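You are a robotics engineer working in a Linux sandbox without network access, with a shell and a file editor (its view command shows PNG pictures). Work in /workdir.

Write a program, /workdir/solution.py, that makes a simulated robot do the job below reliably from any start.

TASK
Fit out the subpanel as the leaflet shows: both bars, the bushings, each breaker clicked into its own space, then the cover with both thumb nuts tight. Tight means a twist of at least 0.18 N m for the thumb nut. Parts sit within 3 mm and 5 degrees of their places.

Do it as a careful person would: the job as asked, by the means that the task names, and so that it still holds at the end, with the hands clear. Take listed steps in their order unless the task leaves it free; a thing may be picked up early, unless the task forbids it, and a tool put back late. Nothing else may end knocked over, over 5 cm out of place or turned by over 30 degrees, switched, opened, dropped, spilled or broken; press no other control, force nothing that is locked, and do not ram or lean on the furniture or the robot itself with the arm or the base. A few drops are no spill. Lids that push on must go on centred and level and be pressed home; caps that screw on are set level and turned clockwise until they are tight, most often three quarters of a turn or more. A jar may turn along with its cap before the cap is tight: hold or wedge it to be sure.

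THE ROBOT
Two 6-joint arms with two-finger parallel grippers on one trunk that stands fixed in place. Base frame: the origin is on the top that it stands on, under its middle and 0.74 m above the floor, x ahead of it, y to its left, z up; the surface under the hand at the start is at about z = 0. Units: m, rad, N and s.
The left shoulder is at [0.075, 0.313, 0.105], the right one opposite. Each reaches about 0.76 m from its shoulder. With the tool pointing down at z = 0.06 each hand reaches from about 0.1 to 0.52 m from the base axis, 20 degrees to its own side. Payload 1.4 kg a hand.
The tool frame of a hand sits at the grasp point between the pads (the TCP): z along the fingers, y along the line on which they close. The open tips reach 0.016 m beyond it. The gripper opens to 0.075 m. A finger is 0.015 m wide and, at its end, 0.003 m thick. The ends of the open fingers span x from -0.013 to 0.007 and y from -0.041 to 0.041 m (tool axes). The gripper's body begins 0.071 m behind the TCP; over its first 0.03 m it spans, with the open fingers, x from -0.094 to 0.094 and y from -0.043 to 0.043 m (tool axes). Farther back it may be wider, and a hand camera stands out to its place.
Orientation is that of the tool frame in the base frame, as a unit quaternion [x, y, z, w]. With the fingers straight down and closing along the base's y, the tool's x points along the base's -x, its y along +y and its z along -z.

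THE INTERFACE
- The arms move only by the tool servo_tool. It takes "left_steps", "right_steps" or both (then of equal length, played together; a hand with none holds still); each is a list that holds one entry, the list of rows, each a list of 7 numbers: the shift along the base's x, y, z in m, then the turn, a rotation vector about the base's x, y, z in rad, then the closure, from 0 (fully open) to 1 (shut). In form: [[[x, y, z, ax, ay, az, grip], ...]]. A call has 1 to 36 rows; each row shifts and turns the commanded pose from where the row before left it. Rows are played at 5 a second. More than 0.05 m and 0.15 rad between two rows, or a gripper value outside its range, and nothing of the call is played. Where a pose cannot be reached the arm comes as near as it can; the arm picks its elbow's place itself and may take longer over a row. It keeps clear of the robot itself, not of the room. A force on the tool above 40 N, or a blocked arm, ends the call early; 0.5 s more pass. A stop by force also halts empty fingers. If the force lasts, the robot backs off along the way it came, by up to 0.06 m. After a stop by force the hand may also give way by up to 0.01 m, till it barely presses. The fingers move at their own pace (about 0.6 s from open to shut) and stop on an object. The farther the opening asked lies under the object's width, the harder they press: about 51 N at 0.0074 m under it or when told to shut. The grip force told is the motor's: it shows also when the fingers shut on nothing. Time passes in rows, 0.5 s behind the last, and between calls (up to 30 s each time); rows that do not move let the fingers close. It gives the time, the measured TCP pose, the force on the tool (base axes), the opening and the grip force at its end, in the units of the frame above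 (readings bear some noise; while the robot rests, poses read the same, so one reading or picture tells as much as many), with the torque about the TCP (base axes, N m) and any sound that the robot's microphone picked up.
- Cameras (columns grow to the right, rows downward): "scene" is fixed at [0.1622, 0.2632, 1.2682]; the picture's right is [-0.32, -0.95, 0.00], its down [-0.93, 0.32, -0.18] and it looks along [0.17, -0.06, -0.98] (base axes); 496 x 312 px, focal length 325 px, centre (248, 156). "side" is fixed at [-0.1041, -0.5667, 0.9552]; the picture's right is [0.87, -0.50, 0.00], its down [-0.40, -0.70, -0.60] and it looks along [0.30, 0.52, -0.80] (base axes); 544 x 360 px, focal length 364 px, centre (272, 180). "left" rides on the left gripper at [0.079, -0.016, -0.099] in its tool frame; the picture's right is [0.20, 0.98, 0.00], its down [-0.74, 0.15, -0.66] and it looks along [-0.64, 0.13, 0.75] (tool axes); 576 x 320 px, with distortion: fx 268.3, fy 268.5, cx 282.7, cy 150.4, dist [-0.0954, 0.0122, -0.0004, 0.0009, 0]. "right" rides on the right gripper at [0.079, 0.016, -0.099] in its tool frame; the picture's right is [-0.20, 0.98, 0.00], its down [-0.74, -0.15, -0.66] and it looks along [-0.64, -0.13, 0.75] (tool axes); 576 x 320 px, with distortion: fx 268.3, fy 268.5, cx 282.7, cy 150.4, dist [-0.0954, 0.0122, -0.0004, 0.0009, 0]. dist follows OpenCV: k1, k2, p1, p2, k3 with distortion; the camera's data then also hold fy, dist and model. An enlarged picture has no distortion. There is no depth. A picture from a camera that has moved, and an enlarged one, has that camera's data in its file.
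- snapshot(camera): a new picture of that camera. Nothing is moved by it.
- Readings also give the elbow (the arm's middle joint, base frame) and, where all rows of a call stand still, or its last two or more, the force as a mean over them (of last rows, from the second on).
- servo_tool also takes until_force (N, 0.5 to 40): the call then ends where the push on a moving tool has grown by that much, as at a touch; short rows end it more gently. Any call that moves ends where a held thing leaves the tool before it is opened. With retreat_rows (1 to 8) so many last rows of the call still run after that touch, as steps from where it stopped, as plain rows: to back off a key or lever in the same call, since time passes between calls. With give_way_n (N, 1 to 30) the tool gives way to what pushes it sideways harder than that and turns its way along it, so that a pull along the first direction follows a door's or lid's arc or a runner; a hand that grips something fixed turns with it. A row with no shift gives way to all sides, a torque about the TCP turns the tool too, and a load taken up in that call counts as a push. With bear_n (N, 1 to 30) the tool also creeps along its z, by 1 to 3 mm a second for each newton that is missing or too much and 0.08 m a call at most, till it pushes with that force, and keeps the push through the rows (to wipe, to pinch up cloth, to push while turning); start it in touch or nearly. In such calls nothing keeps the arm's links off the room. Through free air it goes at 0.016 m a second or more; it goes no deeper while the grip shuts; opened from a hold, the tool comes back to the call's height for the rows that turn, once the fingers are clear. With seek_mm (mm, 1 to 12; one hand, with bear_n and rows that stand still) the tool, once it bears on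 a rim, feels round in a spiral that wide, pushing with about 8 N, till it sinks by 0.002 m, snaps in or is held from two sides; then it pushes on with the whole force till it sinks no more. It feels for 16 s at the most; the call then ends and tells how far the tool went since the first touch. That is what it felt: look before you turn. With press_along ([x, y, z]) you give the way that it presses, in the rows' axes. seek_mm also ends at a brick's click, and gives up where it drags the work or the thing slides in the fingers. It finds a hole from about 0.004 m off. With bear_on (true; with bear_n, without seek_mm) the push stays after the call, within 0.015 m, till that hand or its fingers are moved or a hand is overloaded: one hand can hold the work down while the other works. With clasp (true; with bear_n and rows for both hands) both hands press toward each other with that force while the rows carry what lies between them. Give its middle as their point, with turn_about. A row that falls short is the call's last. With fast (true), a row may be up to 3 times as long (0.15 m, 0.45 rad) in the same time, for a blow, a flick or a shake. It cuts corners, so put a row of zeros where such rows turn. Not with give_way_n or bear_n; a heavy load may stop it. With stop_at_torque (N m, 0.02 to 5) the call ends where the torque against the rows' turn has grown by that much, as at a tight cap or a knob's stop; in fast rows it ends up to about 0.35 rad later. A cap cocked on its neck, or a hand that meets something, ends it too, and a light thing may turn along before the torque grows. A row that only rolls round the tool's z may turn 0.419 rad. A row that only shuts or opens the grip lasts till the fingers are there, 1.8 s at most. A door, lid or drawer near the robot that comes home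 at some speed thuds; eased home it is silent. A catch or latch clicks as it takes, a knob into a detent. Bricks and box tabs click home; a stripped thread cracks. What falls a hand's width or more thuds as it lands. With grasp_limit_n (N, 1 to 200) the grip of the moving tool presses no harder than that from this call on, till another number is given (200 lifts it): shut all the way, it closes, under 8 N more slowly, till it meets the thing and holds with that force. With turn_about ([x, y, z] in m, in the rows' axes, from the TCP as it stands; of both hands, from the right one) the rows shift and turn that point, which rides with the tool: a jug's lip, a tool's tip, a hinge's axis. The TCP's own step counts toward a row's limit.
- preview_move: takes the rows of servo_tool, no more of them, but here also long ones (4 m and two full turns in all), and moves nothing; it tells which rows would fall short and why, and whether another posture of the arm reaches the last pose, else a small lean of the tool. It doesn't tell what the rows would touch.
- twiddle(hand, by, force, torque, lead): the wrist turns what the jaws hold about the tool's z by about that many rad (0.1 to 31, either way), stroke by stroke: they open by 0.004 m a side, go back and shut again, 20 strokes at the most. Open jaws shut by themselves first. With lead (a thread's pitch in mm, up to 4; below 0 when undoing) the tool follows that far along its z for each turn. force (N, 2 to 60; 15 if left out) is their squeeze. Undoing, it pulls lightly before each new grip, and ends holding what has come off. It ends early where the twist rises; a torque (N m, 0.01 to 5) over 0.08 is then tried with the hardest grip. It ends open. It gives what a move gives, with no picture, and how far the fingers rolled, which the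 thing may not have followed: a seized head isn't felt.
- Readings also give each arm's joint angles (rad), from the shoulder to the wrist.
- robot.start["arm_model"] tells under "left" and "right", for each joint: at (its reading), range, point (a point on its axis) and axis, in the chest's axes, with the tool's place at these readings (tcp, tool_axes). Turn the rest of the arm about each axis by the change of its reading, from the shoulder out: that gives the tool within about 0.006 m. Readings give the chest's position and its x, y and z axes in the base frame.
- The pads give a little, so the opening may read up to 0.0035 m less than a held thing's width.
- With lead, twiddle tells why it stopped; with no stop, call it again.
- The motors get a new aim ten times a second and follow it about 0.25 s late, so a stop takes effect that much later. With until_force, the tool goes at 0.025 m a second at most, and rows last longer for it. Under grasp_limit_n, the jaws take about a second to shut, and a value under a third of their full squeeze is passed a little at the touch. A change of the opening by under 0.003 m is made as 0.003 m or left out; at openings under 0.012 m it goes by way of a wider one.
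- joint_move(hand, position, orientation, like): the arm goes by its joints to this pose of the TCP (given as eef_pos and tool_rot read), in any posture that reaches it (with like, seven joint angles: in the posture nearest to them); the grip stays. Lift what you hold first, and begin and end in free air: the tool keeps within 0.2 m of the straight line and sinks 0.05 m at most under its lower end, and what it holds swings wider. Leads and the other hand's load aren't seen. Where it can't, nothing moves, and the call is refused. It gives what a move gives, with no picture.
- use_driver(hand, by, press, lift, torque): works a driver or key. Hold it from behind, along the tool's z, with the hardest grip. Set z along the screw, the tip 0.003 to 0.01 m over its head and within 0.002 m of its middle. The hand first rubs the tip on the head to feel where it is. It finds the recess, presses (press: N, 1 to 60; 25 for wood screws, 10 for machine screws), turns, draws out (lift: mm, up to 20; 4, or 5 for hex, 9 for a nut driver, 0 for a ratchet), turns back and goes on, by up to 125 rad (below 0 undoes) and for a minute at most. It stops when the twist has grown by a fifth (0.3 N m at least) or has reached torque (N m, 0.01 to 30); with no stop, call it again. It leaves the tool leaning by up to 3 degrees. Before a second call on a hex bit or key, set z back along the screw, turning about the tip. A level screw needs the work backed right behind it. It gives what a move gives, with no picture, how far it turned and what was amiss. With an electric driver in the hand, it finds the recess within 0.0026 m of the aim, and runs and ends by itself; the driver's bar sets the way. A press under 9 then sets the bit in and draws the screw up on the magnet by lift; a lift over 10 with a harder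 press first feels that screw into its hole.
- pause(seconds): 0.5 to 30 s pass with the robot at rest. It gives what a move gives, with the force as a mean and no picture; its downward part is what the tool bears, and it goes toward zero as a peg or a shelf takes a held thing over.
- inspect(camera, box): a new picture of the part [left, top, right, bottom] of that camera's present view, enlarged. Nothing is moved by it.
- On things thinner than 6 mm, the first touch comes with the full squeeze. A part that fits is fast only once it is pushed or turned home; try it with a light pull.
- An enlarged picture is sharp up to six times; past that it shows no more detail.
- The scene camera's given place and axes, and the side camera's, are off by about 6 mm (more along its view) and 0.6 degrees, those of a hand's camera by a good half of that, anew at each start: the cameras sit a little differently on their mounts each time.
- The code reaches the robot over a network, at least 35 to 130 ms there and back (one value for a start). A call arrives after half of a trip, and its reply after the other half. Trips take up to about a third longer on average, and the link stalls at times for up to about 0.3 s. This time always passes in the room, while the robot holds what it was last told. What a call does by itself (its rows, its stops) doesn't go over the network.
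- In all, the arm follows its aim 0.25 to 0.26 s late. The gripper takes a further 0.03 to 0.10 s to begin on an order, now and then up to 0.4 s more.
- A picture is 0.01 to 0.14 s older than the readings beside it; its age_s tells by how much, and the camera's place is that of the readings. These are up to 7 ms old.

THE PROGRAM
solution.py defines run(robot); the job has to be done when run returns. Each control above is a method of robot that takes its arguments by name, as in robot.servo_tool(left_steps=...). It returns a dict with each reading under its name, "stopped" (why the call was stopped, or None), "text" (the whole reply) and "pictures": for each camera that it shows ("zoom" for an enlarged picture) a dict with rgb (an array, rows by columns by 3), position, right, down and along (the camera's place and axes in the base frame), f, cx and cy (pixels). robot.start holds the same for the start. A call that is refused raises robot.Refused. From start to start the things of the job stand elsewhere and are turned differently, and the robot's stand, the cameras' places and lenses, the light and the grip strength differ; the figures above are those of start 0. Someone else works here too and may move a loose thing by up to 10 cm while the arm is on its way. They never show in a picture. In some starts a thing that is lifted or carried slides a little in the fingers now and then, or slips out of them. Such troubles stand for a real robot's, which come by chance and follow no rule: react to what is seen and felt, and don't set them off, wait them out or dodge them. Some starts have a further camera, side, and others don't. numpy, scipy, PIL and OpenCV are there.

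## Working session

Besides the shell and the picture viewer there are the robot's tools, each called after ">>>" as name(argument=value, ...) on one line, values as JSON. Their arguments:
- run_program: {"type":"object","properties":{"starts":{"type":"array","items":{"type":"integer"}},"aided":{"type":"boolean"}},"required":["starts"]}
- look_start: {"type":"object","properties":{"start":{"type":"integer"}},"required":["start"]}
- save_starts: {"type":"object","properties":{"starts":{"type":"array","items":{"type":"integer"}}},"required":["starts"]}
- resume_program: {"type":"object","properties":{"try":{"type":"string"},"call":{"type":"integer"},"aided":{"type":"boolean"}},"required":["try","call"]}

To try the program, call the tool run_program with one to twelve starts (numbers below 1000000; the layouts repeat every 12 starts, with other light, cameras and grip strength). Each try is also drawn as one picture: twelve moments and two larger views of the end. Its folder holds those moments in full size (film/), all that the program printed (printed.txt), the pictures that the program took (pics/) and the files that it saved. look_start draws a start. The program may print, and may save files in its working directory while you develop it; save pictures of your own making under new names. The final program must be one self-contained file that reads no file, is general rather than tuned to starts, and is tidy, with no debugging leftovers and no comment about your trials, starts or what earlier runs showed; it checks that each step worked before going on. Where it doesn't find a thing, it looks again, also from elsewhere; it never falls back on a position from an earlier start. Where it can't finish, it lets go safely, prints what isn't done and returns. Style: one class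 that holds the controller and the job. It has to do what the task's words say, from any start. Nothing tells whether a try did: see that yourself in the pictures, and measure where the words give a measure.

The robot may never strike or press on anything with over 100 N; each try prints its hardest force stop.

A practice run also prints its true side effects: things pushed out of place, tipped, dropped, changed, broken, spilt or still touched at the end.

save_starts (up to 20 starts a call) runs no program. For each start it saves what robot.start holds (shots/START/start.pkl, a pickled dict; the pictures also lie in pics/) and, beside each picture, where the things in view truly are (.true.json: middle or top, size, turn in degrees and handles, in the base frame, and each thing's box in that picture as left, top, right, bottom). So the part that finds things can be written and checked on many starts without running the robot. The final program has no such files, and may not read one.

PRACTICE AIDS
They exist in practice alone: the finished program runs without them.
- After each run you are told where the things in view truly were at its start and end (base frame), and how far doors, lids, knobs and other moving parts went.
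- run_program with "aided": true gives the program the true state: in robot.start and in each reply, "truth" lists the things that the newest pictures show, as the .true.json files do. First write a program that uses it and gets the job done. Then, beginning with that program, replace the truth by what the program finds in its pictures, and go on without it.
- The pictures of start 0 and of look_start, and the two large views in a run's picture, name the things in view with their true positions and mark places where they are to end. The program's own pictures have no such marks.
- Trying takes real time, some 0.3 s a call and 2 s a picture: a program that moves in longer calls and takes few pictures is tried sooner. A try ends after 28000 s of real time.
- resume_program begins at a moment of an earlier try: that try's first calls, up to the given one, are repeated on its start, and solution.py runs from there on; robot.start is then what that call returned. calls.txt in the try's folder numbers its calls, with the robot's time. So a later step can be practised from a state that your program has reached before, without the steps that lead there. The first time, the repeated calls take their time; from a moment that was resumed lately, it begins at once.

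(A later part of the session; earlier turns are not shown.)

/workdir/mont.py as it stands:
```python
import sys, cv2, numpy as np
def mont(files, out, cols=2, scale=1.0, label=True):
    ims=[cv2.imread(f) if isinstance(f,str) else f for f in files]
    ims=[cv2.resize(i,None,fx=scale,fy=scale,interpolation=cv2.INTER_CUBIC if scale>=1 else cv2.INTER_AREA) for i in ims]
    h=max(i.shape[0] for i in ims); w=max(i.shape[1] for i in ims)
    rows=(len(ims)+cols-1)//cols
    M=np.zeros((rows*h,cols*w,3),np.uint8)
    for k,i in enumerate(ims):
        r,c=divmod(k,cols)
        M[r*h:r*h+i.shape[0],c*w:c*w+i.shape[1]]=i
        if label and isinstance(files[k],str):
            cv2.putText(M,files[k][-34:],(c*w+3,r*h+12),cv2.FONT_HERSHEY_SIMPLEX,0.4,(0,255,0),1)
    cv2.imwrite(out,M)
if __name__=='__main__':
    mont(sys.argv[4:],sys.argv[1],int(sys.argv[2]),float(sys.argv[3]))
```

View /workdir/v/a.png

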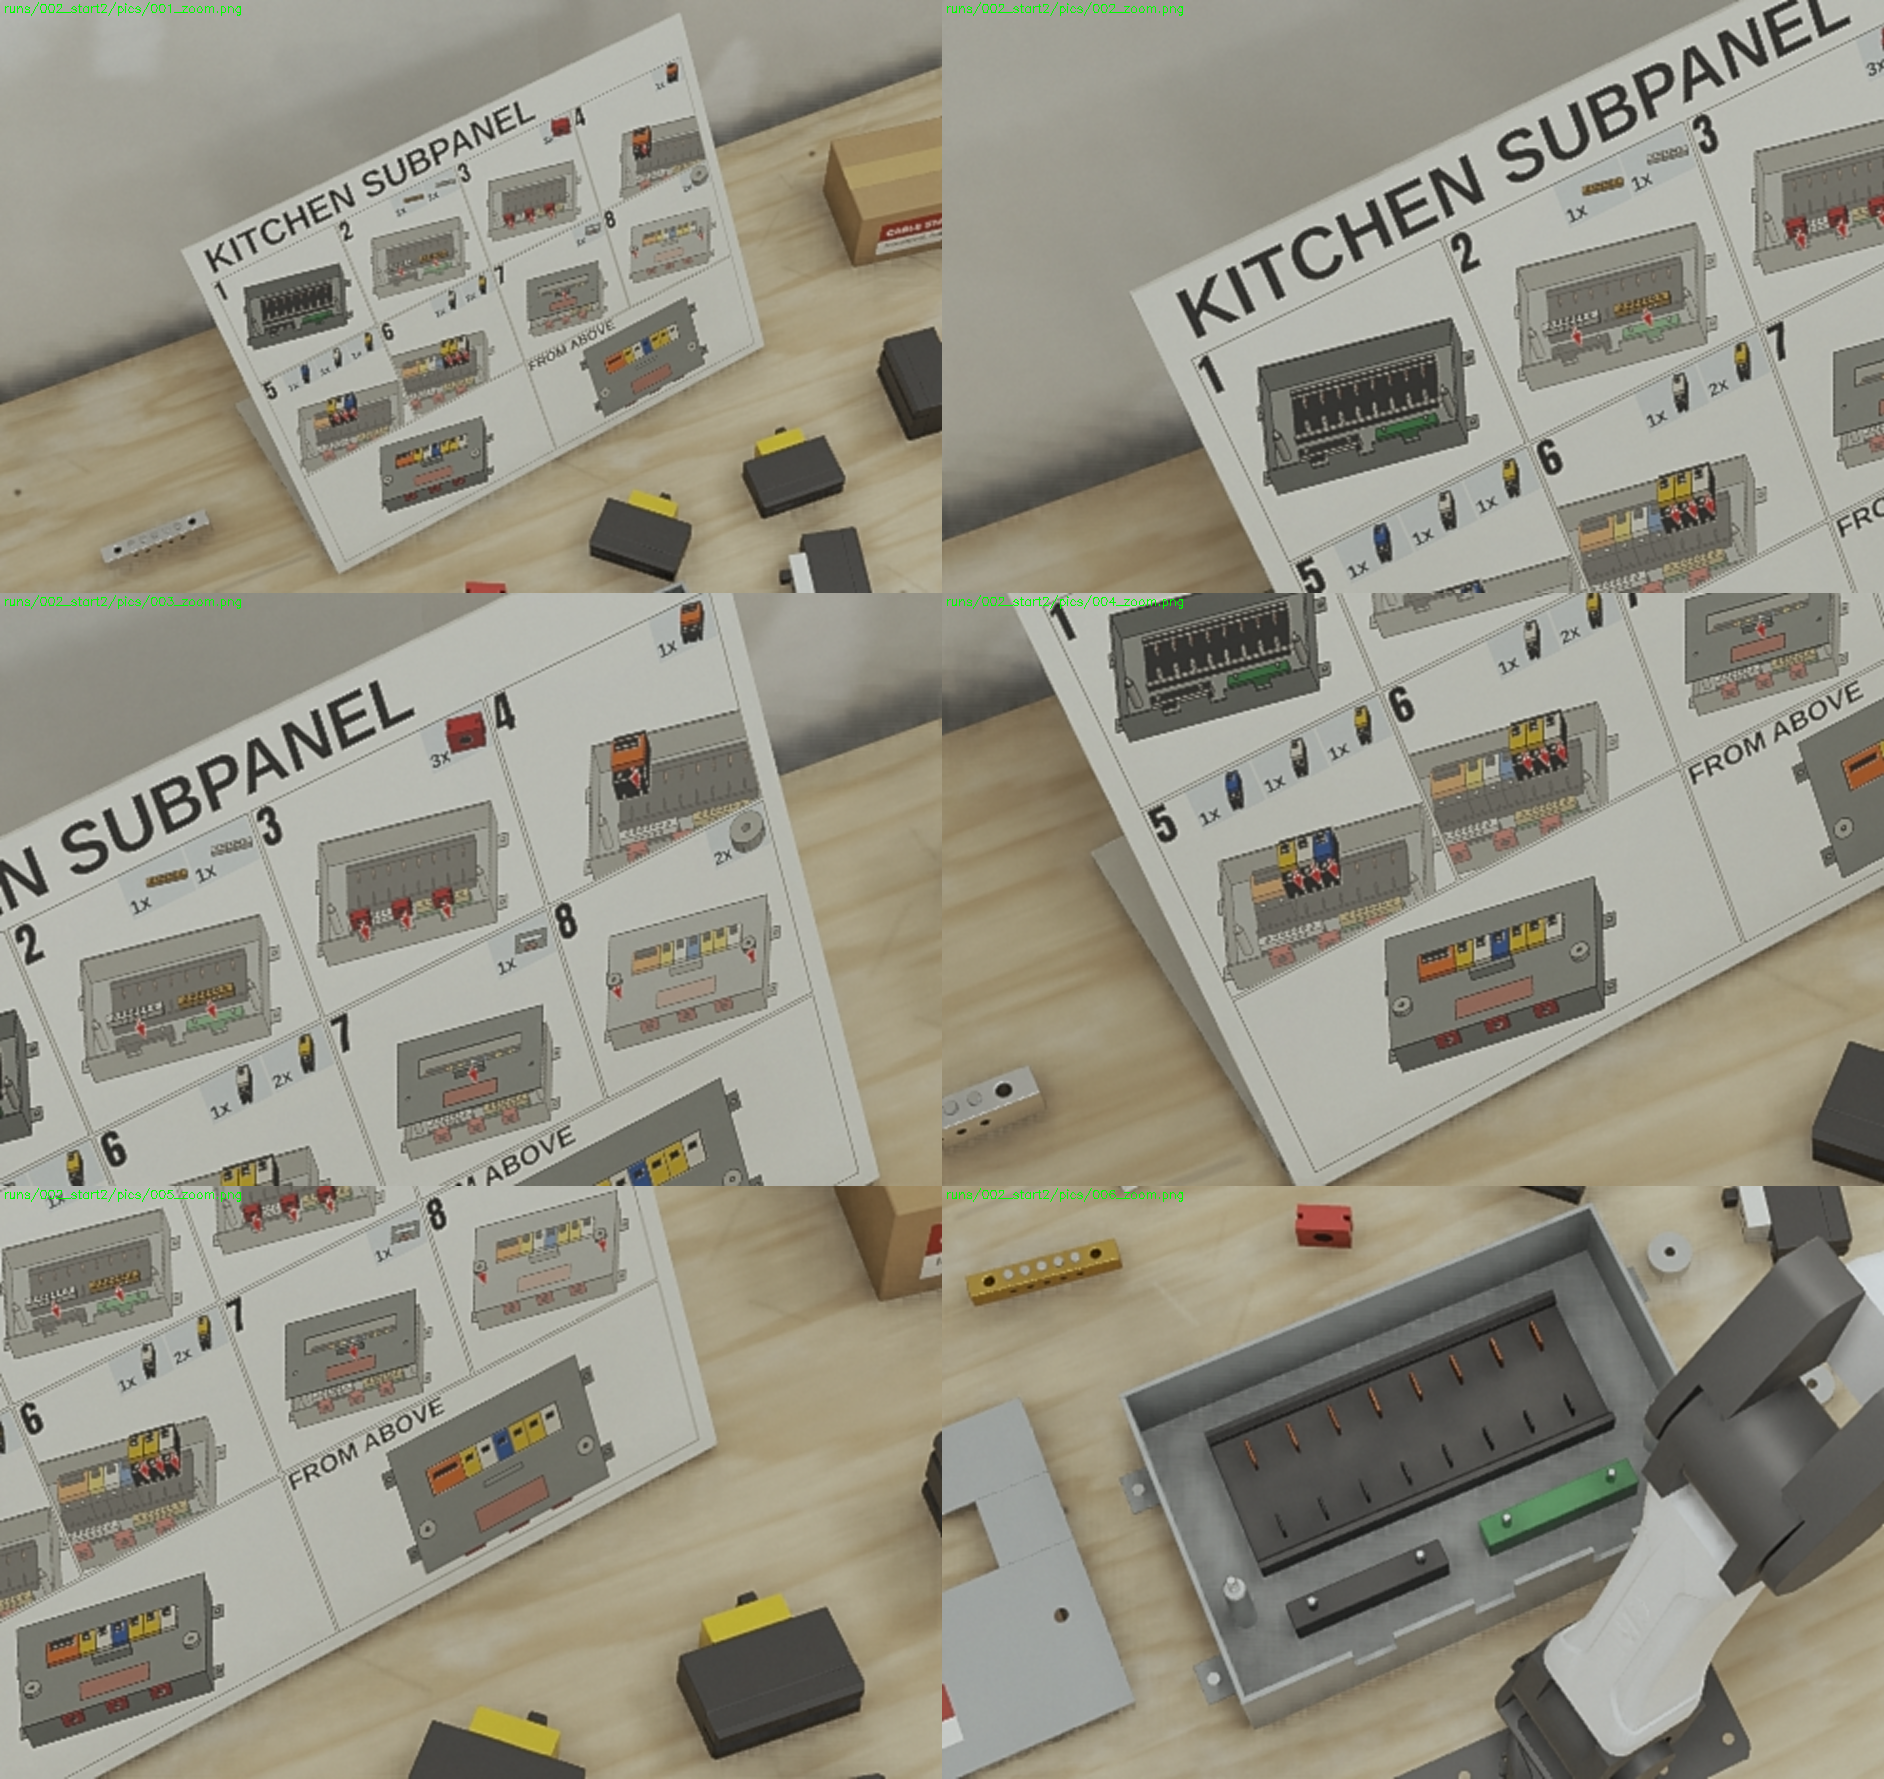

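View /workdir/runs/002_start2/film.png

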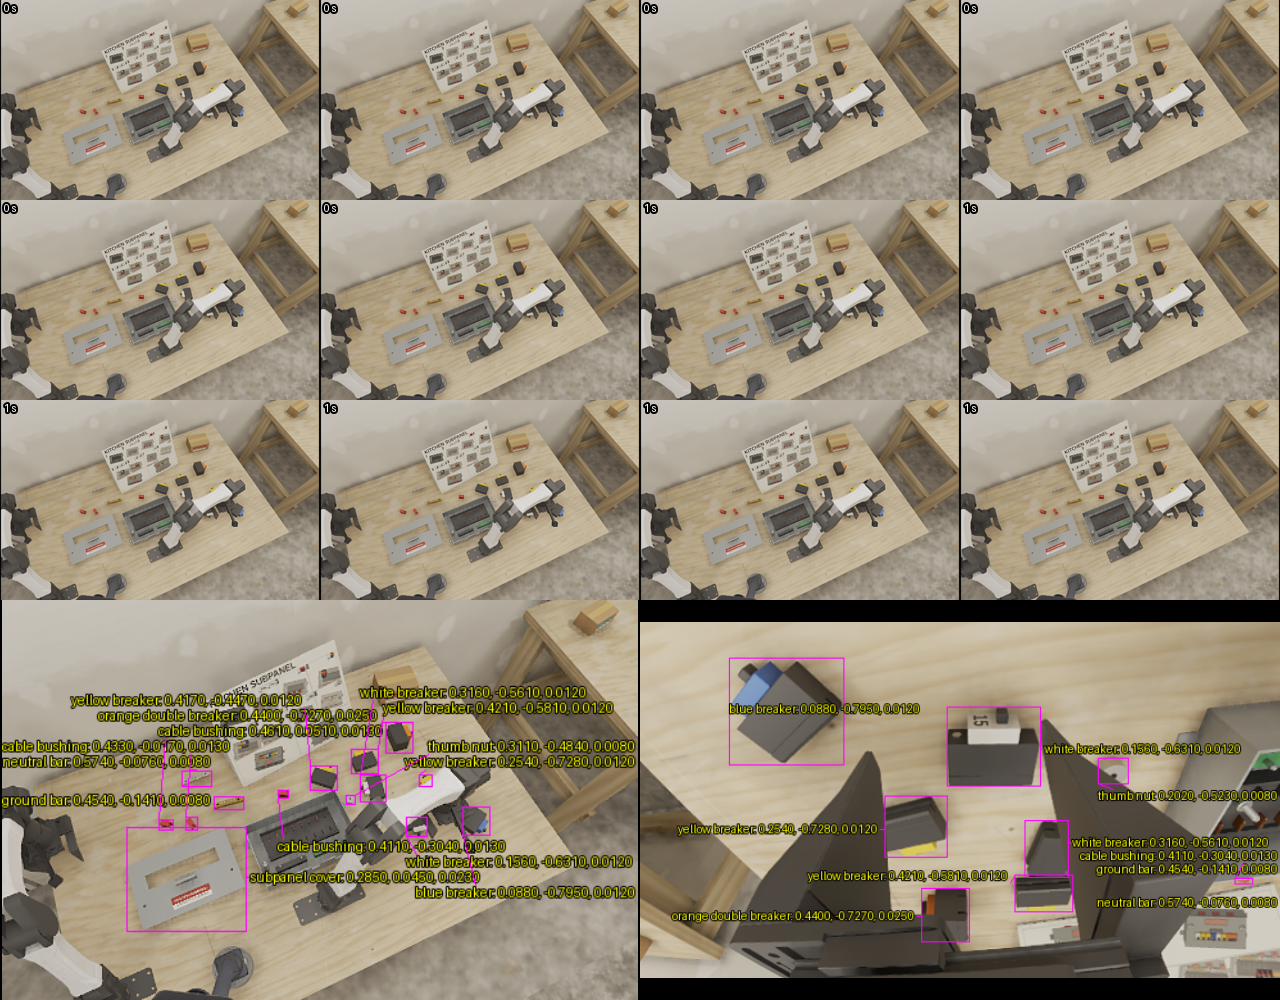

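```bash
cd /workdir; python3 -c "
import pickle,json,glob,numpy as np
for s in range(12):
    st=pickle.load(open(f'shots/{s}/start.pkl','rb'))
    T={}
    for f in glob.glob(f'shots/{s}/pics/*.true.json'):
        for t in json.load(open(f))['things']: T[(t['name'],tuple(t['centre']))]=t
    am=st['arm_model']
    print('start',s,list(st['pictures']),{k:(p['rgb'].shape[:2],round(p['f'])) for k,p in st['pictures'].items()},st['pictures']['scene']['position'],am['left']['point'][0],am['right']['point'][0],st['chest position'],st['left_eef_pos'],st['right_eef_pos'])
    o=[]
    for (n,c),t in sorted(T.items()):
        dl=np.hypot(c[0]-.06,c[1]-.3);dr=np.hypot(c[0]-.06,c[1]+.3)
        o.append('%s(%.2f,%.2f,y%d,t%d|%.2f,%.2f)'%(n[:3]+n.split()[-1][:3],c[0],c[1],t['yaw'],t['tilt'],dl,dr))
    print('   ',' '.join(o))
"
```

```text
start 0 ['scene', 'right', 'left', 'side'] {'scene': ((312, 496), 325), 'right': ((320, 576), 268), 'left': ((320, 576), 268), 'side': ((360, 544), 364)} [0.1622 0.2632 1.2682] [0.06, 0.3, -0.0409] [0.06, -0.3, -0.0409] [0.0001, -0.0002, 0.105] [0.2316, 0.4985, 0.1086] [0.399, -0.2971, 0.1308]
    blubre(0.13,0.05,y-124,t90|0.26,0.36) cabbus(0.41,0.34,y31,t0|0.35,0.72) cabbus(0.43,0.18,y-93,t0|0.39,0.61) cabbus(0.64,0.50,y3,t0|0.61,0.99) cabcar(0.67,-0.35,y-99,t0|0.89,0.61) grobar(0.60,0.42,y-112,t0|0.55,0.90) neubar(0.49,0.30,y-96,t0|0.43,0.74) orabre(0.42,-0.17,y-139,t90|0.59,0.38) subcov(0.35,0.55,y-97,t2|0.38,0.90) thunut(0.10,-0.18,y163,t0|0.48,0.12) thunut(0.50,-0.06,y101,t0|0.57,0.50) whibre(0.50,0.02,y27,t90|0.52,0.54) whibre(0.51,-0.28,y-170,t90|0.74,0.45) yelbre(0.21,-0.18,y104,t90|0.50,0.19) yelbre(0.27,-0.42,y107,t90|0.75,0.25) yelbre(0.43,0.04,y178,t90|0.45,0.50)
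start 1 ['scene', 'right', 'left', 'side'] {'scene': ((312, 496), 368), 'right': ((320, 576), 268), 'left': ((320, 576), 268), 'side': ((360, 544), 448)} [0.0199 0.1234 1.1959] [0.06, 0.3, -0.0409] [0.06, -0.3, -0.0409] [-0.0, -0.0001, 0.1052] [0.399, 0.2974, 0.1323] [0.3968, -0.2977, 0.1313]
    blubre(0.13,0.01,y39,t90|0.29,0.32) cabbus(0.42,0.15,y-93,t0|0.39,0.58) cabbus(0.47,0.18,y142,t0|0.43,0.64) cabbus(0.52,-0.05,y61,t0|0.58,0.52) cabcar(0.67,-0.35,y-99,t0|0.89,0.61) grobar(0.61,0.47,y139,t0|0.58,0.95) neubar(0.44,0.29,y-57,t0|0.38,0.70) orabre(0.32,-0.19,y-23,t90|0.55,0.28) subcov(0.29,0.52,y163,t2|0.32,0.85) thunut(0.34,-0.10,y121,t0|0.49,0.34) thunut(0.47,-0.03,y122,t0|0.52,0.49) whibre(0.44,-0.26,y21,t90|0.68,0.38) whibre(0.47,0.06,y53,t90|0.47,0.55) yelbre(0.14,-0.11,y-101,t90|0.42,0.21) yelbre(0.24,-0.35,y-157,t90|0.68,0.18) yelbre(0.34,-0.29,y96,t90|0.66,0.28)
start 2 ['scene', 'right', 'left', 'side'] {'scene': ((312, 496), 342), 'right': ((320, 576), 268), 'left': ((320, 576), 268), 'side': ((360, 544), 494)} [-0.1596 -0.1782  1.2394] [0.06, 0.3, -0.0409] [0.06, -0.3, -0.0409] [-0.0001, -0.0, 0.105] [0.3988, 0.2977, 0.133] [0.0863, -0.6421, 0.1317]
    blubre(0.09,-0.80,y29,t90|1.10,0.50) cabbus(0.41,-0.30,y63,t0|0.70,0.35) cabbus(0.43,-0.02,y13,t0|0.49,0.47) cabbus(0.46,0.05,y51,t0|0.47,0.53) grobar(0.45,-0.14,y82,t0|0.59,0.42) neubar(0.57,-0.08,y90,t0|0.64,0.56) orabre(0.44,-0.73,y85,t90|1.10,0.57) subcov(0.28,0.04,y-90,t0|0.34,0.41) thunut(0.20,-0.52,y73,t0|0.84,0.26) thunut(0.31,-0.48,y-76,t0|0.82,0.31) whibre(0.16,-0.63,y-7,t90|0.94,0.34) whibre(0.32,-0.56,y-104,t90|0.90,0.37) yelbre(0.25,-0.73,y-168,t90|1.05,0.47) yelbre(0.42,-0.45,y137,t90|0.83,0.39) yelbre(0.42,-0.58,y178,t90|0.95,0.46)
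start 3 ['scene', 'right', 'left', 'side'] {'scene': ((312, 496), 330), 'right': ((320, 576), 268), 'left': ((320, 576), 268), 'side': ((360, 544), 465)} [ 0.0199 -0.0927  1.1647] [0.06, 0.3, -0.0409] [0.06, -0.3, -0.0409] [0.0, -0.0001, 0.1051] [0.3999, 0.2971, 0.1103] [0.3991, -0.2973, 0.1309]
    blubre(0.46,-0.09,y91,t90|0.56,0.45) cabbus(0.32,0.32,y-128,t0|0.26,0.67) cabbus(0.46,0.23,y176,t0|0.40,0.66) cabbus(0.52,0.18,y-113,t0|0.47,0.66) cabcar(0.67,-0.35,y-99,t0|0.89,0.61) grobar(0.54,0.53,y130,t0|0.53,0.95) neubar(0.53,0.37,y103,t0|0.48,0.82) orabre(0.35,-0.22,y88,t90|0.60,0.31) subcov(0.29,0.54,y-134,t0|0.33,0.87) thunut(0.28,-0.09,y-52,t0|0.45,0.31) thunut(0.45,-0.22,y157,t0|0.65,0.40) whibre(0.12,-0.10,y156,t90|0.41,0.21) whibre(0.43,0.04,y55,t90|0.45,0.50) yelbre(0.13,0.07,y-168,t90|0.24,0.38) yelbre(0.21,-0.35,y161,t90|0.67,0.16) yelbre(0.43,0.14,y-124,t90|0.40,0.57)
start 4 ['scene', 'right', 'left', 'side'] {'scene': ((312, 496), 285), 'right': ((320, 576), 268), 'left': ((320, 576), 268), 'side': ((360, 544), 435)} [-0.1088 -0.5201  1.2256] [0.06, 0.3, -0.0409] [0.06, -0.3, -0.0409] [-0.0001, -0.0, 0.1048] [0.3995, 0.297, 0.1125] [0.3997, -0.2974, 0.1308]
    blubre(0.39,-0.49,y48,t90|0.85,0.38) cabbus(0.30,-0.53,y-107,t0|0.86,0.33) cabbus(0.40,-0.23,y-79,t0|0.63,0.35) cabbus(0.46,-0.38,y79,t0|0.79,0.41) grobar(0.57,0.00,y-132,t0|0.59,0.59) lealea(0.61,-0.31,y-85,t0|0.82,0.55) neubar(0.48,0.20,y137,t0|0.43,0.66) orabre(0.05,-0.50,y60,t90|0.80,0.20) subcov(0.37,0.08,y-4,t3|0.38,0.49) thunut(0.07,-0.64,y68,t0|0.94,0.34) thunut(0.39,-0.57,y-138,t0|0.93,0.43) whibre(0.18,-0.63,y-153,t90|0.94,0.35) whibre(0.34,-0.83,y-142,t90|1.16,0.59) yelbre(0.17,-0.85,y143,t90|1.16,0.56) yelbre(0.20,-0.50,y-73,t91|0.81,0.24) yelbre(0.31,-0.67,y-86,t90|1.00,0.45)
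start 5 ['scene', 'right', 'left', 'side'] {'scene': ((312, 496), 411), 'right': ((320, 576), 268), 'left': ((320, 576), 268), 'side': ((360, 544), 475)} [ 0.0136 -0.0191  1.274 ] [0.06, 0.3, -0.0409] [0.06, -0.3, -0.0409] [-0.0, 0.0002, 0.1049] [0.3981, 0.2975, 0.132] [0.3996, -0.2974, 0.1309]
    blubre(0.26,-0.63,y36,t90|0.95,0.38) cabbus(0.30,-0.52,y-69,t0|0.85,0.32) cabbus(0.44,-0.24,y2,t0|0.67,0.39) cabbus(0.48,-0.08,y-41,t0|0.57,0.47) grobar(0.55,0.07,y-98,t0|0.54,0.61) lealea(0.66,-0.44,y-94,t0|0.95,0.62) neubar(0.46,-0.16,y118,t0|0.61,0.42) orabre(0.38,-0.55,y-175,t90|0.91,0.41) subcov(0.41,0.17,y-35,t0|0.37,0.59) thunut(0.15,-0.52,y-63,t0|0.83,0.24) thunut(0.26,-0.87,y-21,t0|1.18,0.60) whibre(0.14,-0.71,y132,t90|1.01,0.41) whibre(0.50,-0.78,y31,t90|1.17,0.65) yelbre(0.18,-0.86,y178,t90|1.17,0.57) yelbre(0.37,-0.70,y163,t90|1.05,0.51) yelbre(0.48,-0.33,y105,t90|0.76,0.42)
start 6 ['scene', 'right', 'left', 'side'] {'scene': ((312, 496), 286), 'right': ((320, 576), 268), 'left': ((320, 576), 268), 'side': ((360, 544), 392)} [-0.051  -0.4123  1.1753] [0.06, 0.3, -0.0409] [0.06, -0.3, -0.0409] [0.0001, 0.0, 0.105] [0.3996, 0.2972, 0.1118] [0.0867, -0.6424, 0.132]
    blubre(0.17,-0.73,y-163,t90|1.04,0.45) cabbus(0.23,-0.52,y-162,t0|0.83,0.27) cabbus(0.37,-0.26,y85,t0|0.64,0.31) cabbus(0.48,-0.12,y19,t0|0.59,0.45) grobar(0.46,-0.04,y64,t0|0.53,0.48) neubar(0.50,0.14,y57,t0|0.47,0.62) orabre(0.42,-0.63,y132,t90|1.00,0.49) subcov(0.29,0.09,y-79,t0|0.32,0.45) thunut(0.40,-0.75,y138,t0|1.11,0.57) thunut(0.49,-0.64,y-115,t0|1.04,0.55) whibre(0.10,-0.56,y120,t90|0.86,0.26) whibre(0.42,-0.46,y102,t90|0.85,0.40) yelbre(0.30,-0.71,y-174,t90|1.04,0.48) yelbre(0.30,-0.53,y93,t90|0.87,0.34) yelbre(0.44,-0.28,y-57,t90|0.70,0.38)
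start 7 ['scene', 'right', 'left', 'side'] {'scene': ((312, 496), 318), 'right': ((320, 576), 268), 'left': ((320, 576), 268), 'side': ((360, 544), 430)} [-0.0659 -0.2224  1.2121] [0.06, 0.3, -0.0409] [0.06, -0.3, -0.0409] [0.0, -0.0, 0.1051] [0.3985, 0.2973, 0.1309] [0.3997, -0.298, 0.131]
    blubre(0.03,-0.53,y-70,t90|0.83,0.23) cabbus(0.45,-0.44,y162,t0|0.83,0.41) cabbus(0.50,-0.16,y-54,t0|0.63,0.46) cabbus(0.50,-0.04,y124,t0|0.56,0.51) grobar(0.57,0.03,y-15,t0|0.57,0.61) lealea(0.66,-0.27,y-92,t0|0.82,0.60) neubar(0.46,0.08,y-77,t0|0.46,0.55) orabre(0.51,-0.56,y18,t90|0.97,0.52) subcov(0.27,0.07,y-63,t0|0.31,0.43) thunut(0.22,-0.83,y142,t0|1.14,0.55) thunut(0.38,-0.79,y18,t0|1.14,0.58) whibre(0.09,-0.65,y59,t90|0.95,0.35) whibre(0.26,-0.50,y130,t90|0.82,0.28) yelbre(0.37,-0.71,y-1,t90|1.06,0.51) yelbre(0.40,-0.56,y-179,t90|0.92,0.43) yelbre(0.44,-0.24,y-168,t90|0.66,0.38)
start 8 ['scene', 'right', 'left', 'side'] {'scene': ((312, 496), 410), 'right': ((320, 576), 268), 'left': ((320, 576), 268), 'side': ((360, 544), 494)} [-0.1221  0.37    1.2789] [0.06, 0.3, -0.0409] [0.06, -0.3, -0.0409] [0.0001, 0.0001, 0.1051] [0.1869, 0.6259, 0.1137] [0.3986, -0.2976, 0.1311]
    blubre(0.33,-0.16,y-147,t90|0.53,0.31) cabbus(0.42,0.53,y108,t0|0.43,0.91) cabbus(0.47,0.67,y177,t0|0.55,1.05) cabbus(0.49,0.27,y132,t0|0.43,0.72) cabcar(0.67,-0.15,y-99,t0|0.76,0.63) grobar(0.58,0.69,y2,t0|0.65,1.12) neubar(0.53,0.79,y-132,t0|0.67,1.18) orabre(0.04,-0.11,y-111,t90|0.41,0.19) subcov(0.28,0.67,y-92,t0|0.43,1.00) thunut(0.31,0.03,y150,t0|0.37,0.41) thunut(0.32,0.18,y0,t0|0.29,0.54) whibre(0.13,0.05,y-55,t90|0.26,0.36) whibre(0.41,0.04,y-91,t90|0.43,0.49) yelbre(0.31,0.10,y82,t90|0.32,0.47) yelbre(0.43,0.17,y-89,t90|0.39,0.60) yelbre(0.45,0.38,y3,t90|0.39,0.78)
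start 9 ['scene', 'right', 'left', 'side'] {'scene': ((312, 496), 352), 'right': ((320, 576), 268), 'left': ((320, 576), 268), 'side': ((360, 544), 494)} [-0.0541 -0.1523  1.2112] [0.06, 0.3, -0.0409] [0.06, -0.3, -0.0409] [0.0, -0.0, 0.1049] [0.3969, 0.2969, 0.1323] [0.4002, -0.2973, 0.1307]
    blubre(0.26,-0.49,y113,t90|0.82,0.28) cabbus(0.37,-0.54,y-82,t0|0.90,0.39) cabbus(0.41,-0.24,y-149,t0|0.64,0.36) cabbus(0.42,-0.02,y120,t0|0.48,0.46) grobar(0.57,0.01,y63,t0|0.59,0.59) lealea(0.62,-0.32,y-83,t0|0.84,0.56) neubar(0.42,0.09,y-150,t0|0.42,0.53) orabre(0.02,-0.63,y-112,t90|0.93,0.33) subcov(0.23,0.11,y95,t2|0.26,0.44) thunut(0.20,-0.80,y112,t0|1.11,0.52) thunut(0.20,-0.56,y-155,t0|0.88,0.30) whibre(0.37,-0.62,y-78,t90|0.97,0.44) whibre(0.40,-0.47,y-167,t90|0.84,0.38) yelbre(0.09,-0.52,y100,t90|0.82,0.22) yelbre(0.32,-0.73,y-65,t90|1.06,0.50) yelbre(0.43,-0.32,y-166,t90|0.72,0.37)
start 10 ['scene', 'right', 'left', 'side'] {'scene': ((312, 496), 429), 'right': ((320, 576), 268), 'left': ((320, 576), 268), 'side': ((360, 544), 385)} [-0.173  -0.43    1.5535] [0.06, 0.3, -0.0409] [0.06, -0.3, -0.0409] [-0.0001, -0.0002, 0.1049] [0.3987, 0.2976, 0.1288] [0.0863, -0.6424, 0.1317]
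    blubre(0.30,-0.59,y98,t90|0.93,0.38) cabbus(0.42,-0.37,y-109,t0|0.76,0.37) cabbus(0.45,-0.29,y121,t0|0.70,0.39) cabbus(0.51,0.01,y105,t0|0.53,0.55) grobar(0.57,-0.04,y-7,t0|0.62,0.58) neubar(0.35,0.24,y142,t0|0.30,0.62) orabre(0.21,-0.81,y-131,t90|1.12,0.53) subcov(0.23,0.01,y-167,t3|0.34,0.36) thunut(0.12,-0.37,y149,t0|0.68,0.10) thunut(0.43,-0.49,y102,t0|0.87,0.41) whibre(0.10,-0.56,y-104,t90|0.86,0.26) whibre(0.40,-0.64,y84,t90|1.00,0.48) yelbre(0.12,-0.70,y175,t90|1.00,0.40) yelbre(0.29,-0.50,y175,t90|0.84,0.31) yelbre(0.35,-0.80,y-64,t90|1.14,0.58)
start 11 ['scene', 'right', 'left', 'side'] {'scene': ((312, 496), 425), 'right': ((320, 576), 268), 'left': ((320, 576), 268), 'side': ((360, 544), 494)} [0.5294 0.1786 1.2797] [0.06, 0.3, -0.0409] [0.06, -0.3, -0.0409] [-0.0001, 0.0, 0.1051] [0.1814, 0.5303, 0.1315] [0.399, -0.2974, 0.1309]
    blubre(0.31,-0.19,y-82,t90|0.55,0.27) cabbus(0.44,0.33,y-112,t0|0.38,0.73) cabbus(0.45,0.53,y-49,t0|0.45,0.91) cabbus(0.56,0.58,y2,t0|0.57,1.01) cabcar(0.62,-0.30,y-99,t0|0.82,0.56) grobar(0.52,0.71,y67,t0|0.62,1.11) neubar(0.45,0.64,y100,t0|0.52,1.01) orabre(0.42,0.14,y-32,t90|0.40,0.58) subcov(0.23,0.57,y-110,t0|0.31,0.88) thunut(0.31,-0.08,y75,t0|0.45,0.33) thunut(0.44,0.03,y74,t0|0.47,0.50) whibre(0.25,-0.15,y9,t90|0.49,0.24) whibre(0.37,-0.36,y171,t90|0.72,0.31) yelbre(0.04,-0.13,y-172,t90|0.43,0.17) yelbre(0.19,-0.37,y71,t90|0.68,0.15) yelbre(0.46,-0.08,y60,t90|0.55,0.46)
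```

```bash
cd /workdir; cat > solution.py <<'EOF'
import numpy as np, pickle, time, os, sys
from scipy.spatial.transform import Rotation as Rot
def run(robot):
    print(os.getcwd(), os.listdir('.'), os.path.exists('/workdir/mont.py'), os.cpu_count())
    log=[]
    def show(r):
        print(r['text']); print(list(r.keys()), list(r.get('pictures',{}))); 
    t=time.time()
    r=robot.servo_tool(right_steps=[[[0,0,0,0,0,0,0]]]); show(r); print('real',time.time()-t); t=time.time()
    for i in range(3):
        r=robot.servo_tool(right_steps=[[[0,0,0,0,0,0,0]]]); print(r['right_eef_pos'],r['time_s'])
    print('real',time.time()-t); t=time.time()
    r=robot.servo_tool(right_steps=[[[0.01,0.02,0.002,0,0,0,0]]*17]); show(r); print('real',time.time()-t); t=time.time()
    for i in range(3):
        r=robot.servo_tool(right_steps=[[[0,0,0,0,0,0,0]]]); print(r['right_eef_pos'],r['time_s'])
    for d in ([0.001,0,0],)*6+([-0.001,0,0],)*6+([0,0.001,0],)*6+([0,-0.001,0],)*6+([0,0,-0.001],)*6+([0,0,0.001],)*6:
        r=robot.servo_tool(right_steps=[[d+[0,0,0,0]]]); print(d,r['right_eef_pos'],r['right_tool_rot'],r['right_wrist_force'],r['time_s'])
    print('real',time.time()-t); t=time.time()
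    r=robot.snapshot(camera='right'); show(r); print('real',time.time()-t); t=time.time()
    r=robot.inspect(camera='right',box=[0,0,576,320]); show(r); print('real',time.time()-t); t=time.time()
    r=robot.preview_move(right_steps=[[[0,0,0.2,0,0,0,0]]]); print(r); print('real',time.time()-t); t=time.time()
    r=robot.pause(seconds=10); show(r); print('real',time.time()-t); t=time.time()
    r=robot.joint_move(hand='right',position=[0.3,-0.3,0.15],orientation=[0,1,0,0]); show(r); print('real',time.time()-t); t=time.time()
EOF
```

```text
(no output)
```

>>> run_program(starts=[2])

```text
start 2: the program ran to its end; ended at 50 s after 49 calls; force stops 0; side effects: none; picture: runs/003_start2/film.png
truly, at the start (base frame, m): neutral bar middle [0.574, -0.076, 0.008], turned 90.0 degrees; ground bar middle [0.454, -0.141, 0.008], turned 82.0 degrees; cable bushing middle [0.433, -0.017, 0.013], turned 13.0 degrees; cable bushing middle [0.461, 0.051, 0.013], turned 51.0 degrees; cable bushing middle [0.411, -0.304, 0.013], turned 63.0 degrees; subpanel cover middle [0.285, 0.045, 0.023], turned -90.0 degrees; orange double breaker middle [0.44, -0.727, 0.025], turned 85.0 degrees; yellow breaker middle [0.254, -0.728, 0.012], turned -168.0 degrees; white breaker middle [0.156, -0.631, 0.012], turned -7.0 degrees; blue breaker middle [0.088, -0.795, 0.012], turned 29.0 degrees; yellow breaker middle [0.421, -0.581, 0.012], turned 178.0 degrees; yellow breaker middle [0.417, -0.447, 0.012], turned 137.0 degrees; white breaker middle [0.316, -0.561, 0.012], turned -104.0 degrees; thumb nut middle [0.202, -0.523, 0.008], turned 73.0 degrees; thumb nut middle [0.311, -0.484, 0.008], turned -76.0 degrees
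truly, at the end (base frame, m): neutral bar middle [0.574, -0.076, 0.008], turned 90.0 degrees; ground bar middle [0.454, -0.141, 0.008], turned 82.0 degrees; cable bushing middle [0.433, -0.017, 0.013], turned 13.0 degrees; cable bushing middle [0.461, 0.051, 0.013], turned 51.0 degrees; cable bushing middle [0.411, -0.304, 0.013], turned 63.0 degrees; subpanel cover middle [0.285, 0.045, 0.023], turned -90.0 degrees; orange double breaker middle [0.44, -0.727, 0.025], turned 85.0 degrees; yellow breaker middle [0.254, -0.728, 0.012], turned -168.0 degrees; white breaker middle [0.156, -0.631, 0.012], turned -7.0 degrees; blue breaker middle [0.088, -0.795, 0.012], turned 29.0 degrees; yellow breaker middle [0.421, -0.581, 0.012], turned 178.0 degrees; yellow breaker middle [0.417, -0.447, 0.012], turned 137.0 degrees; white breaker middle [0.316, -0.561, 0.012], turned -104.0 degrees; thumb nut middle [0.202, -0.523, 0.008], turned 73.0 degrees; thumb nut middle [0.311, -0.484, 0.008], turned -76.0 degrees; leaflet middle [0.608, -0.397, 0.133], turned -82.0 degrees
t the shoulder); short by 0.189 m and 0.0 rad; no clear posture reaches the last pose from here)', 'pictures': {}}
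real 0.10716986656188965
time_s: 48.6
left_eef_pos: [0.3988, 0.2976, 0.1329]
left_tool_rot: [-0.002, 1.0, -0.003, 0.003]
left_wrist_force: [0.0, -0.8, 0.4]
left_mean force: [0.0, 0.05, 0.03]
left_ft_torque: [0.02, -0.02, -0.01]
left_finger_gap: 0.075
left_grip_force: 0.1
left_joint angles: [0.003, 0.435, 0.0, 1.262, 1.44, 1.566, 0.007]
left_elbow: [0.191, 0.3001, 0.3451]
right_eef_pos: [0.2569, -0.3006, 0.1649]
right_tool_rot: [0.003, 1.0, -0.001, 0.0]
right_wrist_force: [-1.1, -0.3, -0.7]
right_mean force: [-0.97, -0.11, -0.65]
right_ft_torque: [-0.01, 0.02, -0.02]
right_finger_gap: 0.075
right_grip_force: 0.0
right_joint angles: [-0.002, -0.108, 0.0, 1.768, 1.48, 1.573, 0.003]
right_elbow: [0.052, -0.3, 0.367]
chest position: [-0.0001, -0.0, 0.105]
chest axes: [[1.0, 0.0, 0.0], [0.0, 1.0, 0.0], [0.0, 0.0, 1.0]]
['stopped', 'text', 'time_s', 'left_eef_pos', 'left_tool_rot', 'left_wrist_force', 'left_mean force', 'left_ft_torque', 'left_finger_gap', 'left_grip_force', 'left_joint angles', 'left_elbow', 'right_eef_pos', 'right_tool_rot', 'right_wrist_force', 'right_mean force', 'right_ft_torque', 'right_finger_gap', 'right_grip_force', 'right_joint angles', 'right_elbow', 'chest position', 'chest axes', 'pictures'] []
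real 4.750153064727783
time_s: 49.5
left_eef_pos: [0.3988, 0.2976, 0.1329]
left_tool_rot: [-0.002, 1.0, -0.003, 0.003]
left_wrist_force: [-0.4, -0.5, 1.0]
left_ft_torque: [-0.01, -0.02, 0.03]
left_finger_gap: 0.075
left_grip_force: 0.1
left_joint angles: [0.003, 0.435, 0.0, 1.262, 1.44, 1.566, 0.007]
left_elbow: [0.191, 0.3001, 0.3451]
right_eef_pos: [0.2988, -0.2999, 0.1507]
right_tool_rot: [0.002, 1.0, -0.001, -0.002]
right_wrist_force: [-2.4, -0.6, -1.4]
right_ft_torque: [0.0, -0.01, 0.06]
right_finger_gap: 0.075
right_grip_force: 0.2
right_joint angles: [0.0, 0.047, 0.0, 1.676, 1.422, 1.573, 0.003]
right_elbow: [0.092, -0.3002, 0.3691]
chest position: [-0.0001, -0.0, 0.105]
chest axes: [[1.0, 0.0, 0.0], [0.0, 1.0, 0.0], [0.0, 0.0, 1.0]]
['stopped', 'text', 'time_s', 'left_eef_pos', 'left_tool_rot', 'left_wrist_force', 'left_ft_torque', 'left_finger_gap', 'left_grip_force', 'left_joint angles', 'left_elbow', 'right_eef_pos', 'right_tool_rot', 'right_wrist_force', 'right_ft_torque', 'right_finger_gap', 'right_grip_force', 'right_joint angles', 'right_elbow', 'chest position', 'chest axes', 'pictures'] []
real 0.6036686897277832
```

```bash
cd /workdir; ls runs; cat runs/003*/printed.txt; ls runs/003*/pics | wc -l
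```

```text
002_start2
003_start2
/workdir/runs/003_start2 ['.link', 'solution.py', 'printed.txt', 'pics'] True 2
time_s: 0.8
left_eef_pos: [0.3988, 0.2975, 0.133]
left_tool_rot: [-0.002, 1.0, -0.003, 0.003]
left_wrist_force: [-0.1, 0.5, -0.2]
left_mean force: [0.21, 0.34, 0.17]
left_ft_torque: [0.0, -0.01, 0.03]
left_finger_gap: 0.075
left_grip_force: 0.0
left_joint angles: [0.003, 0.433, 0.0, 1.262, 1.44, 1.566, 0.007]
left_elbow: [0.1909, 0.2989, 0.345]
right_eef_pos: [0.0861, -0.6421, 0.1318]
right_tool_rot: [0.003, 1.0, -0.004, -0.002]
right_wrist_force: [-0.7, 0.2, 0.2]
right_mean force: [0.02, 0.08, -0.01]
right_ft_torque: [-0.01, 0.0, 0.0]
right_finger_gap: 0.075
right_grip_force: 0.0
right_joint angles: [-1.367, 0.291, 0.0, 1.464, 1.379, 1.576, -1.361]
right_elbow: [0.079, -0.3939, 0.358]
right joints allow a turn about the tool's z of: [3.665, -0.524]
chest position: [-0.0001, -0.0, 0.105]
chest axes: [[1.0, 0.0, 0.0], [0.0, 1.0, 0.0], [0.0, 0.0, 1.0]]
['stopped', 'text', 'time_s', 'left_eef_pos', 'left_tool_rot', 'left_wrist_force', 'left_mean force', 'left_ft_torque', 'left_finger_gap', 'left_grip_force', 'left_joint angles', 'left_elbow', 'right_eef_pos', 'right_tool_rot', 'right_wrist_force', 'right_mean force', 'right_ft_torque', 'right_finger_gap', 'right_grip_force', 'right_joint angles', 'right_elbow', "right joints allow a turn about the tool's z of", 'chest position', 'chest axes', 'pictures'] []
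real 0.4004809856414795
[0.0861, -0.6421, 0.1318] 1.6
[0.0861, -0.6421, 0.1318] 2.3
[0.0861, -0.6421, 0.1318] 3.1
real 1.176161527633667
time_s: 7.1
left_eef_pos: [0.3988, 0.2976, 0.1329]
left_tool_rot: [-0.002, 1.0, -0.003, 0.003]
left_wrist_force: [-0.3, 0.5, 0.3]
left_ft_torque: [-0.04, -0.01, -0.02]
left_finger_gap: 0.075
left_grip_force: 0.1
left_joint angles: [0.003, 0.435, 0.0, 1.262, 1.44, 1.566, 0.007]
left_elbow: [0.191, 0.3001, 0.3451]
right_eef_pos: [0.2566, -0.3012, 0.1651]
right_tool_rot: [0.0, 1.0, -0.001, 0.0]
right_wrist_force: [-2.3, 0.1, -1.9]
right_ft_torque: [0.0, -0.01, 0.02]
right_finger_gap: 0.075
right_grip_force: 0.0
right_joint angles: [-0.003, -0.108, 0.0, 1.77, 1.482, 1.573, -0.005]
right_elbow: [0.0509, -0.3001, 0.367]
right joints allow a turn about the tool's z of: [2.094, -2.094]
chest position: [-0.0001, -0.0, 0.105]
chest axes: [[1.0, 0.0, 0.0], [0.0, 1.0, 0.0], [0.0, 0.0, 1.0]]
['stopped', 'text', 'time_s', 'left_eef_pos', 'left_tool_rot', 'left_wrist_force', 'left_ft_torque', 'left_finger_gap', 'left_grip_force', 'left_joint angles', 'left_elbow', 'right_eef_pos', 'right_tool_rot', 'right_wrist_force', 'right_ft_torque', 'right_finger_gap', 'right_grip_force', 'right_joint angles', 'right_elbow', "right joints allow a turn about the tool's z of", 'chest position', 'chest axes', 'pictures'] []
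real 1.9584100246429443
[0.2569, -0.3007, 0.1649] 7.9
[0.2569, -0.3007, 0.1649] 8.7
[0.2569, -0.3007, 0.1649] 9.5
[0.001, 0, 0] [0.2578, -0.3007, 0.1646] [0.0, 1.0, -0.001, -0.001] [-0.7, -0.5, -1.8] 10.3
[0.001, 0, 0] [0.2588, -0.3012, 0.1649] [0.001, 1.0, -0.001, -0.002] [-1.3, 1.0, -1.4] 11.1
[0.001, 0, 0] [0.2592, -0.3005, 0.1646] [0.0, 1.0, -0.001, -0.002] [-1.1, -0.6, -0.8] 11.8
[0.001, 0, 0] [0.2602, -0.3003, 0.1645] [0.0, 1.0, -0.001, -0.003] [-1.4, 0.2, -0.5] 12.6
[0.001, 0, 0] [0.2614, -0.3012, 0.1655] [0.001, 1.0, -0.001, -0.001] [-1.0, 0.1, -1.2] 13.4
[0.001, 0, 0] [0.2618, -0.3013, 0.1654] [0.001, 1.0, -0.001, -0.002] [-1.5, -0.2, -1.8] 14.2
[-0.001, 0, 0] [0.2616, -0.3017, 0.1654] [0.002, 1.0, -0.001, -0.001] [1.5, 0.8, 0.1] 15.0
[-0.001, 0, 0] [0.2607, -0.3016, 0.166] [0.002, 1.0, -0.001, -0.002] [0.7, 0.4, 0.9] 15.8
[-0.001, 0, 0] [0.2599, -0.3014, 0.1659] [0.003, 1.0, -0.001, -0.002] [1.2, 0.1, 0.7] 16.6
[-0.001, 0, 0] [0.2585, -0.3014, 0.1658] [0.002, 1.0, -0.001, -0.002] [0.6, 0.9, 1.3] 17.4
[-0.001, 0, 0] [0.2575, -0.3015, 0.1652] [0.002, 1.0, -0.001, -0.002] [1.3, -0.5, 1.5] 18.1
[-0.001, 0, 0] [0.2566, -0.3009, 0.1658] [0.001, 1.0, -0.001, -0.002] [0.5, 0.2, -0.1] 18.9
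[0, 0.001, 0] [0.2567, -0.2997, 0.1658] [0.0, 1.0, -0.001, -0.002] [1.4, -0.2, 0.1] 19.7
[0, 0.001, 0] [0.2566, -0.2997, 0.1658] [0.0, 1.0, -0.001, -0.002] [-0.1, -0.4, 1.1] 20.5
[0, 0.001, 0] [0.2569, -0.2985, 0.1658] [0.0, 1.0, -0.001, -0.002] [0.3, -0.7, 0.4] 21.3
[0, 0.001, 0] [0.2568, -0.2972, 0.1657] [0.001, 1.0, -0.001, -0.002] [0.5, -1.1, 0.3] 22.1
[0, 0.001, 0] [0.2567, -0.2966, 0.1657] [0.0, 1.0, -0.001, -0.002] [0.3, -1.1, 1.4] 22.9
[0, 0.001, 0] [0.2567, -0.2954, 0.1655] [0.0, 1.0, -0.001, -0.002] [0.0, -0.7, 0.6] 23.7
[0, -0.001, 0] [0.2565, -0.296, 0.1654] [0.002, 1.0, -0.001, -0.003] [1.4, 0.3, 0.9] 24.5
[0, -0.001, 0] [0.256, -0.2965, 0.1654] [0.003, 1.0, -0.001, -0.003] [1.7, 0.0, 0.7] 25.2
[0, -0.001, 0] [0.2557, -0.2973, 0.1655] [0.004, 1.0, -0.001, -0.003] [0.5, 0.3, 0.9] 26.0
[0, -0.001, 0] [0.2558, -0.2986, 0.1656] [0.004, 1.0, -0.001, -0.003] [1.2, -0.9, -0.1] 26.8
[0, -0.001, 0] [0.2557, -0.299, 0.1654] [0.005, 1.0, -0.001, -0.003] [0.0, -0.1, -0.5] 27.6
[0, -0.001, 0] [0.2558, -0.3, 0.1655] [0.005, 1.0, -0.001, -0.003] [0.7, 0.8, 0.6] 28.4
[0, 0, -0.001] [0.256, -0.3, 0.1648] [0.004, 1.0, -0.001, -0.003] [0.6, -1.3, 0.5] 29.2
[0, 0, -0.001] [0.2559, -0.2999, 0.1643] [0.004, 1.0, -0.001, -0.003] [1.4, 0.3, 0.4] 30.0
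[0, 0, -0.001] [0.2554, -0.3003, 0.1633] [0.004, 1.0, -0.001, -0.004] [1.7, -0.4, 1.8] 30.8
[0, 0, -0.001] [0.2554, -0.3001, 0.1618] [0.004, 1.0, -0.001, -0.004] [1.7, 0.6, 1.1] 31.5
[0, 0, -0.001] [0.2557, -0.3, 0.1607] [0.004, 1.0, -0.001, -0.004] [0.6, 0.7, 2.0] 32.3
[0, 0, -0.001] [0.2557, -0.3002, 0.1596] [0.004, 1.0, -0.001, -0.004] [1.0, 0.2, 0.8] 33.1
[0, 0, 0.001] [0.2553, -0.3011, 0.1598] [0.004, 1.0, -0.001, -0.004] [0.9, 1.0, 0.7] 33.9
[0, 0, 0.001] [0.2558, -0.3008, 0.1605] [0.005, 1.0, -0.001, -0.003] [-0.6, 0.0, -1.2] 34.7
[0, 0, 0.001] [0.2564, -0.3014, 0.1617] [0.004, 1.0, -0.001, -0.001] [-1.0, 0.6, -1.0] 35.5
[0, 0, 0.001] [0.2567, -0.301, 0.1623] [0.003, 1.0, -0.001, -0.001] [-0.7, 0.5, -1.4] 36.3
[0, 0, 0.001] [0.2568, -0.301, 0.1639] [0.003, 1.0, -0.001, 0.0] [-1.1, 0.6, -1.6] 37.0
[0, 0, 0.001] [0.2567, -0.3006, 0.1647] [0.003, 1.0, -0.001, 0.0] [-1.2, -0.6, -0.8] 37.8
real 16.30717182159424
taken
['stopped', 'text', 'taken', 'pictures'] ['right']
real 0.580188512802124
0.85 times; it has an f, cx and cy of its own
['stopped', 'text', '0.85 times; it has an f, cx and cy of its own', 'pictures'] ['zoom']
real 0.450885534286499
{'stopped': None, 'text': 'right hand would fall short: row 1 (row 1: joint 4 at its end (1 is at the shoulder); short by 0.189 m and 0.0 rad; no clear posture reaches the last pose from here)', 'right hand would fall short': 'row 1 (row 1: joint 4 at its end (1 is at the shoulder); short by 0.189 m and 0.0 rad; no clear posture reaches the last pose from here)', 'pictures': {}}
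real 0.10716986656188965
time_s: 48.6
left_eef_pos: [0.3988, 0.2976, 0.1329]
left_tool_rot: [-0.002, 1.0, -0.003, 0.003]
left_wrist_force: [0.0, -0.8, 0.4]
left_mean force: [0.0, 0.05, 0.03]
left_ft_torque: [0.02, -0.02, -0.01]
left_finger_gap: 0.075
left_grip_force: 0.1
left_joint angles: [0.003, 0.435, 0.0, 1.262, 1.44, 1.566, 0.007]
left_elbow: [0.191, 0.3001, 0.3451]
right_eef_pos: [0.2569, -0.3006, 0.1649]
right_tool_rot: [0.003, 1.0, -0.001, 0.0]
right_wrist_force: [-1.1, -0.3, -0.7]
right_mean force: [-0.97, -0.11, -0.65]
right_ft_torque: [-0.01, 0.02, -0.02]
right_finger_gap: 0.075
right_grip_force: 0.0
right_joint angles: [-0.002, -0.108, 0.0, 1.768, 1.48, 1.573, 0.003]
right_elbow: [0.052, -0.3, 0.367]
chest position: [-0.0001, -0.0, 0.105]
chest axes: [[1.0, 0.0, 0.0], [0.0, 1.0, 0.0], [0.0, 0.0, 1.0]]
['stopped', 'text', 'time_s', 'left_eef_pos', 'left_tool_rot', 'left_wrist_force', 'left_mean force', 'left_ft_torque', 'left_finger_gap', 'left_grip_force', 'left_joint angles', 'left_elbow', 'right_eef_pos', 'right_tool_rot', 'right_wrist_force', 'right_mean force', 'right_ft_torque', 'right_finger_gap', 'right_grip_force', 'right_joint angles', 'right_elbow', 'chest position', 'chest axes', 'pictures'] []
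real 4.750153064727783
time_s: 49.5
left_eef_pos: [0.3988, 0.2976, 0.1329]
left_tool_rot: [-0.002, 1.0, -0.003, 0.003]
left_wrist_force: [-0.4, -0.5, 1.0]
left_ft_torque: [-0.01, -0.02, 0.03]
left_finger_gap: 0.075
left_grip_force: 0.1
left_joint angles: [0.003, 0.435, 0.0, 1.262, 1.44, 1.566, 0.007]
left_elbow: [0.191, 0.3001, 0.3451]
right_eef_pos: [0.2988, -0.2999, 0.1507]
right_tool_rot: [0.002, 1.0, -0.001, -0.002]
right_wrist_force: [-2.4, -0.6, -1.4]
right_ft_torque: [0.0, -0.01, 0.06]
right_finger_gap: 0.075
right_grip_force: 0.2
right_joint angles: [0.0, 0.047, 0.0, 1.676, 1.422, 1.573, 0.003]
right_elbow: [0.092, -0.3002, 0.3691]
chest position: [-0.0001, -0.0, 0.105]
chest axes: [[1.0, 0.0, 0.0], [0.0, 1.0, 0.0], [0.0, 0.0, 1.0]]
['stopped', 'text', 'time_s', 'left_eef_pos', 'left_tool_rot', 'left_wrist_force', 'left_ft_torque', 'left_finger_gap', 'left_grip_force', 'left_joint angles', 'left_elbow', 'right_eef_pos', 'right_tool_rot', 'right_wrist_force', 'right_ft_torque', 'right_finger_gap', 'right_grip_force', 'right_joint angles', 'right_elbow', 'chest position', 'chest axes', 'pictures'] []
real 0.6036686897277832
12
```

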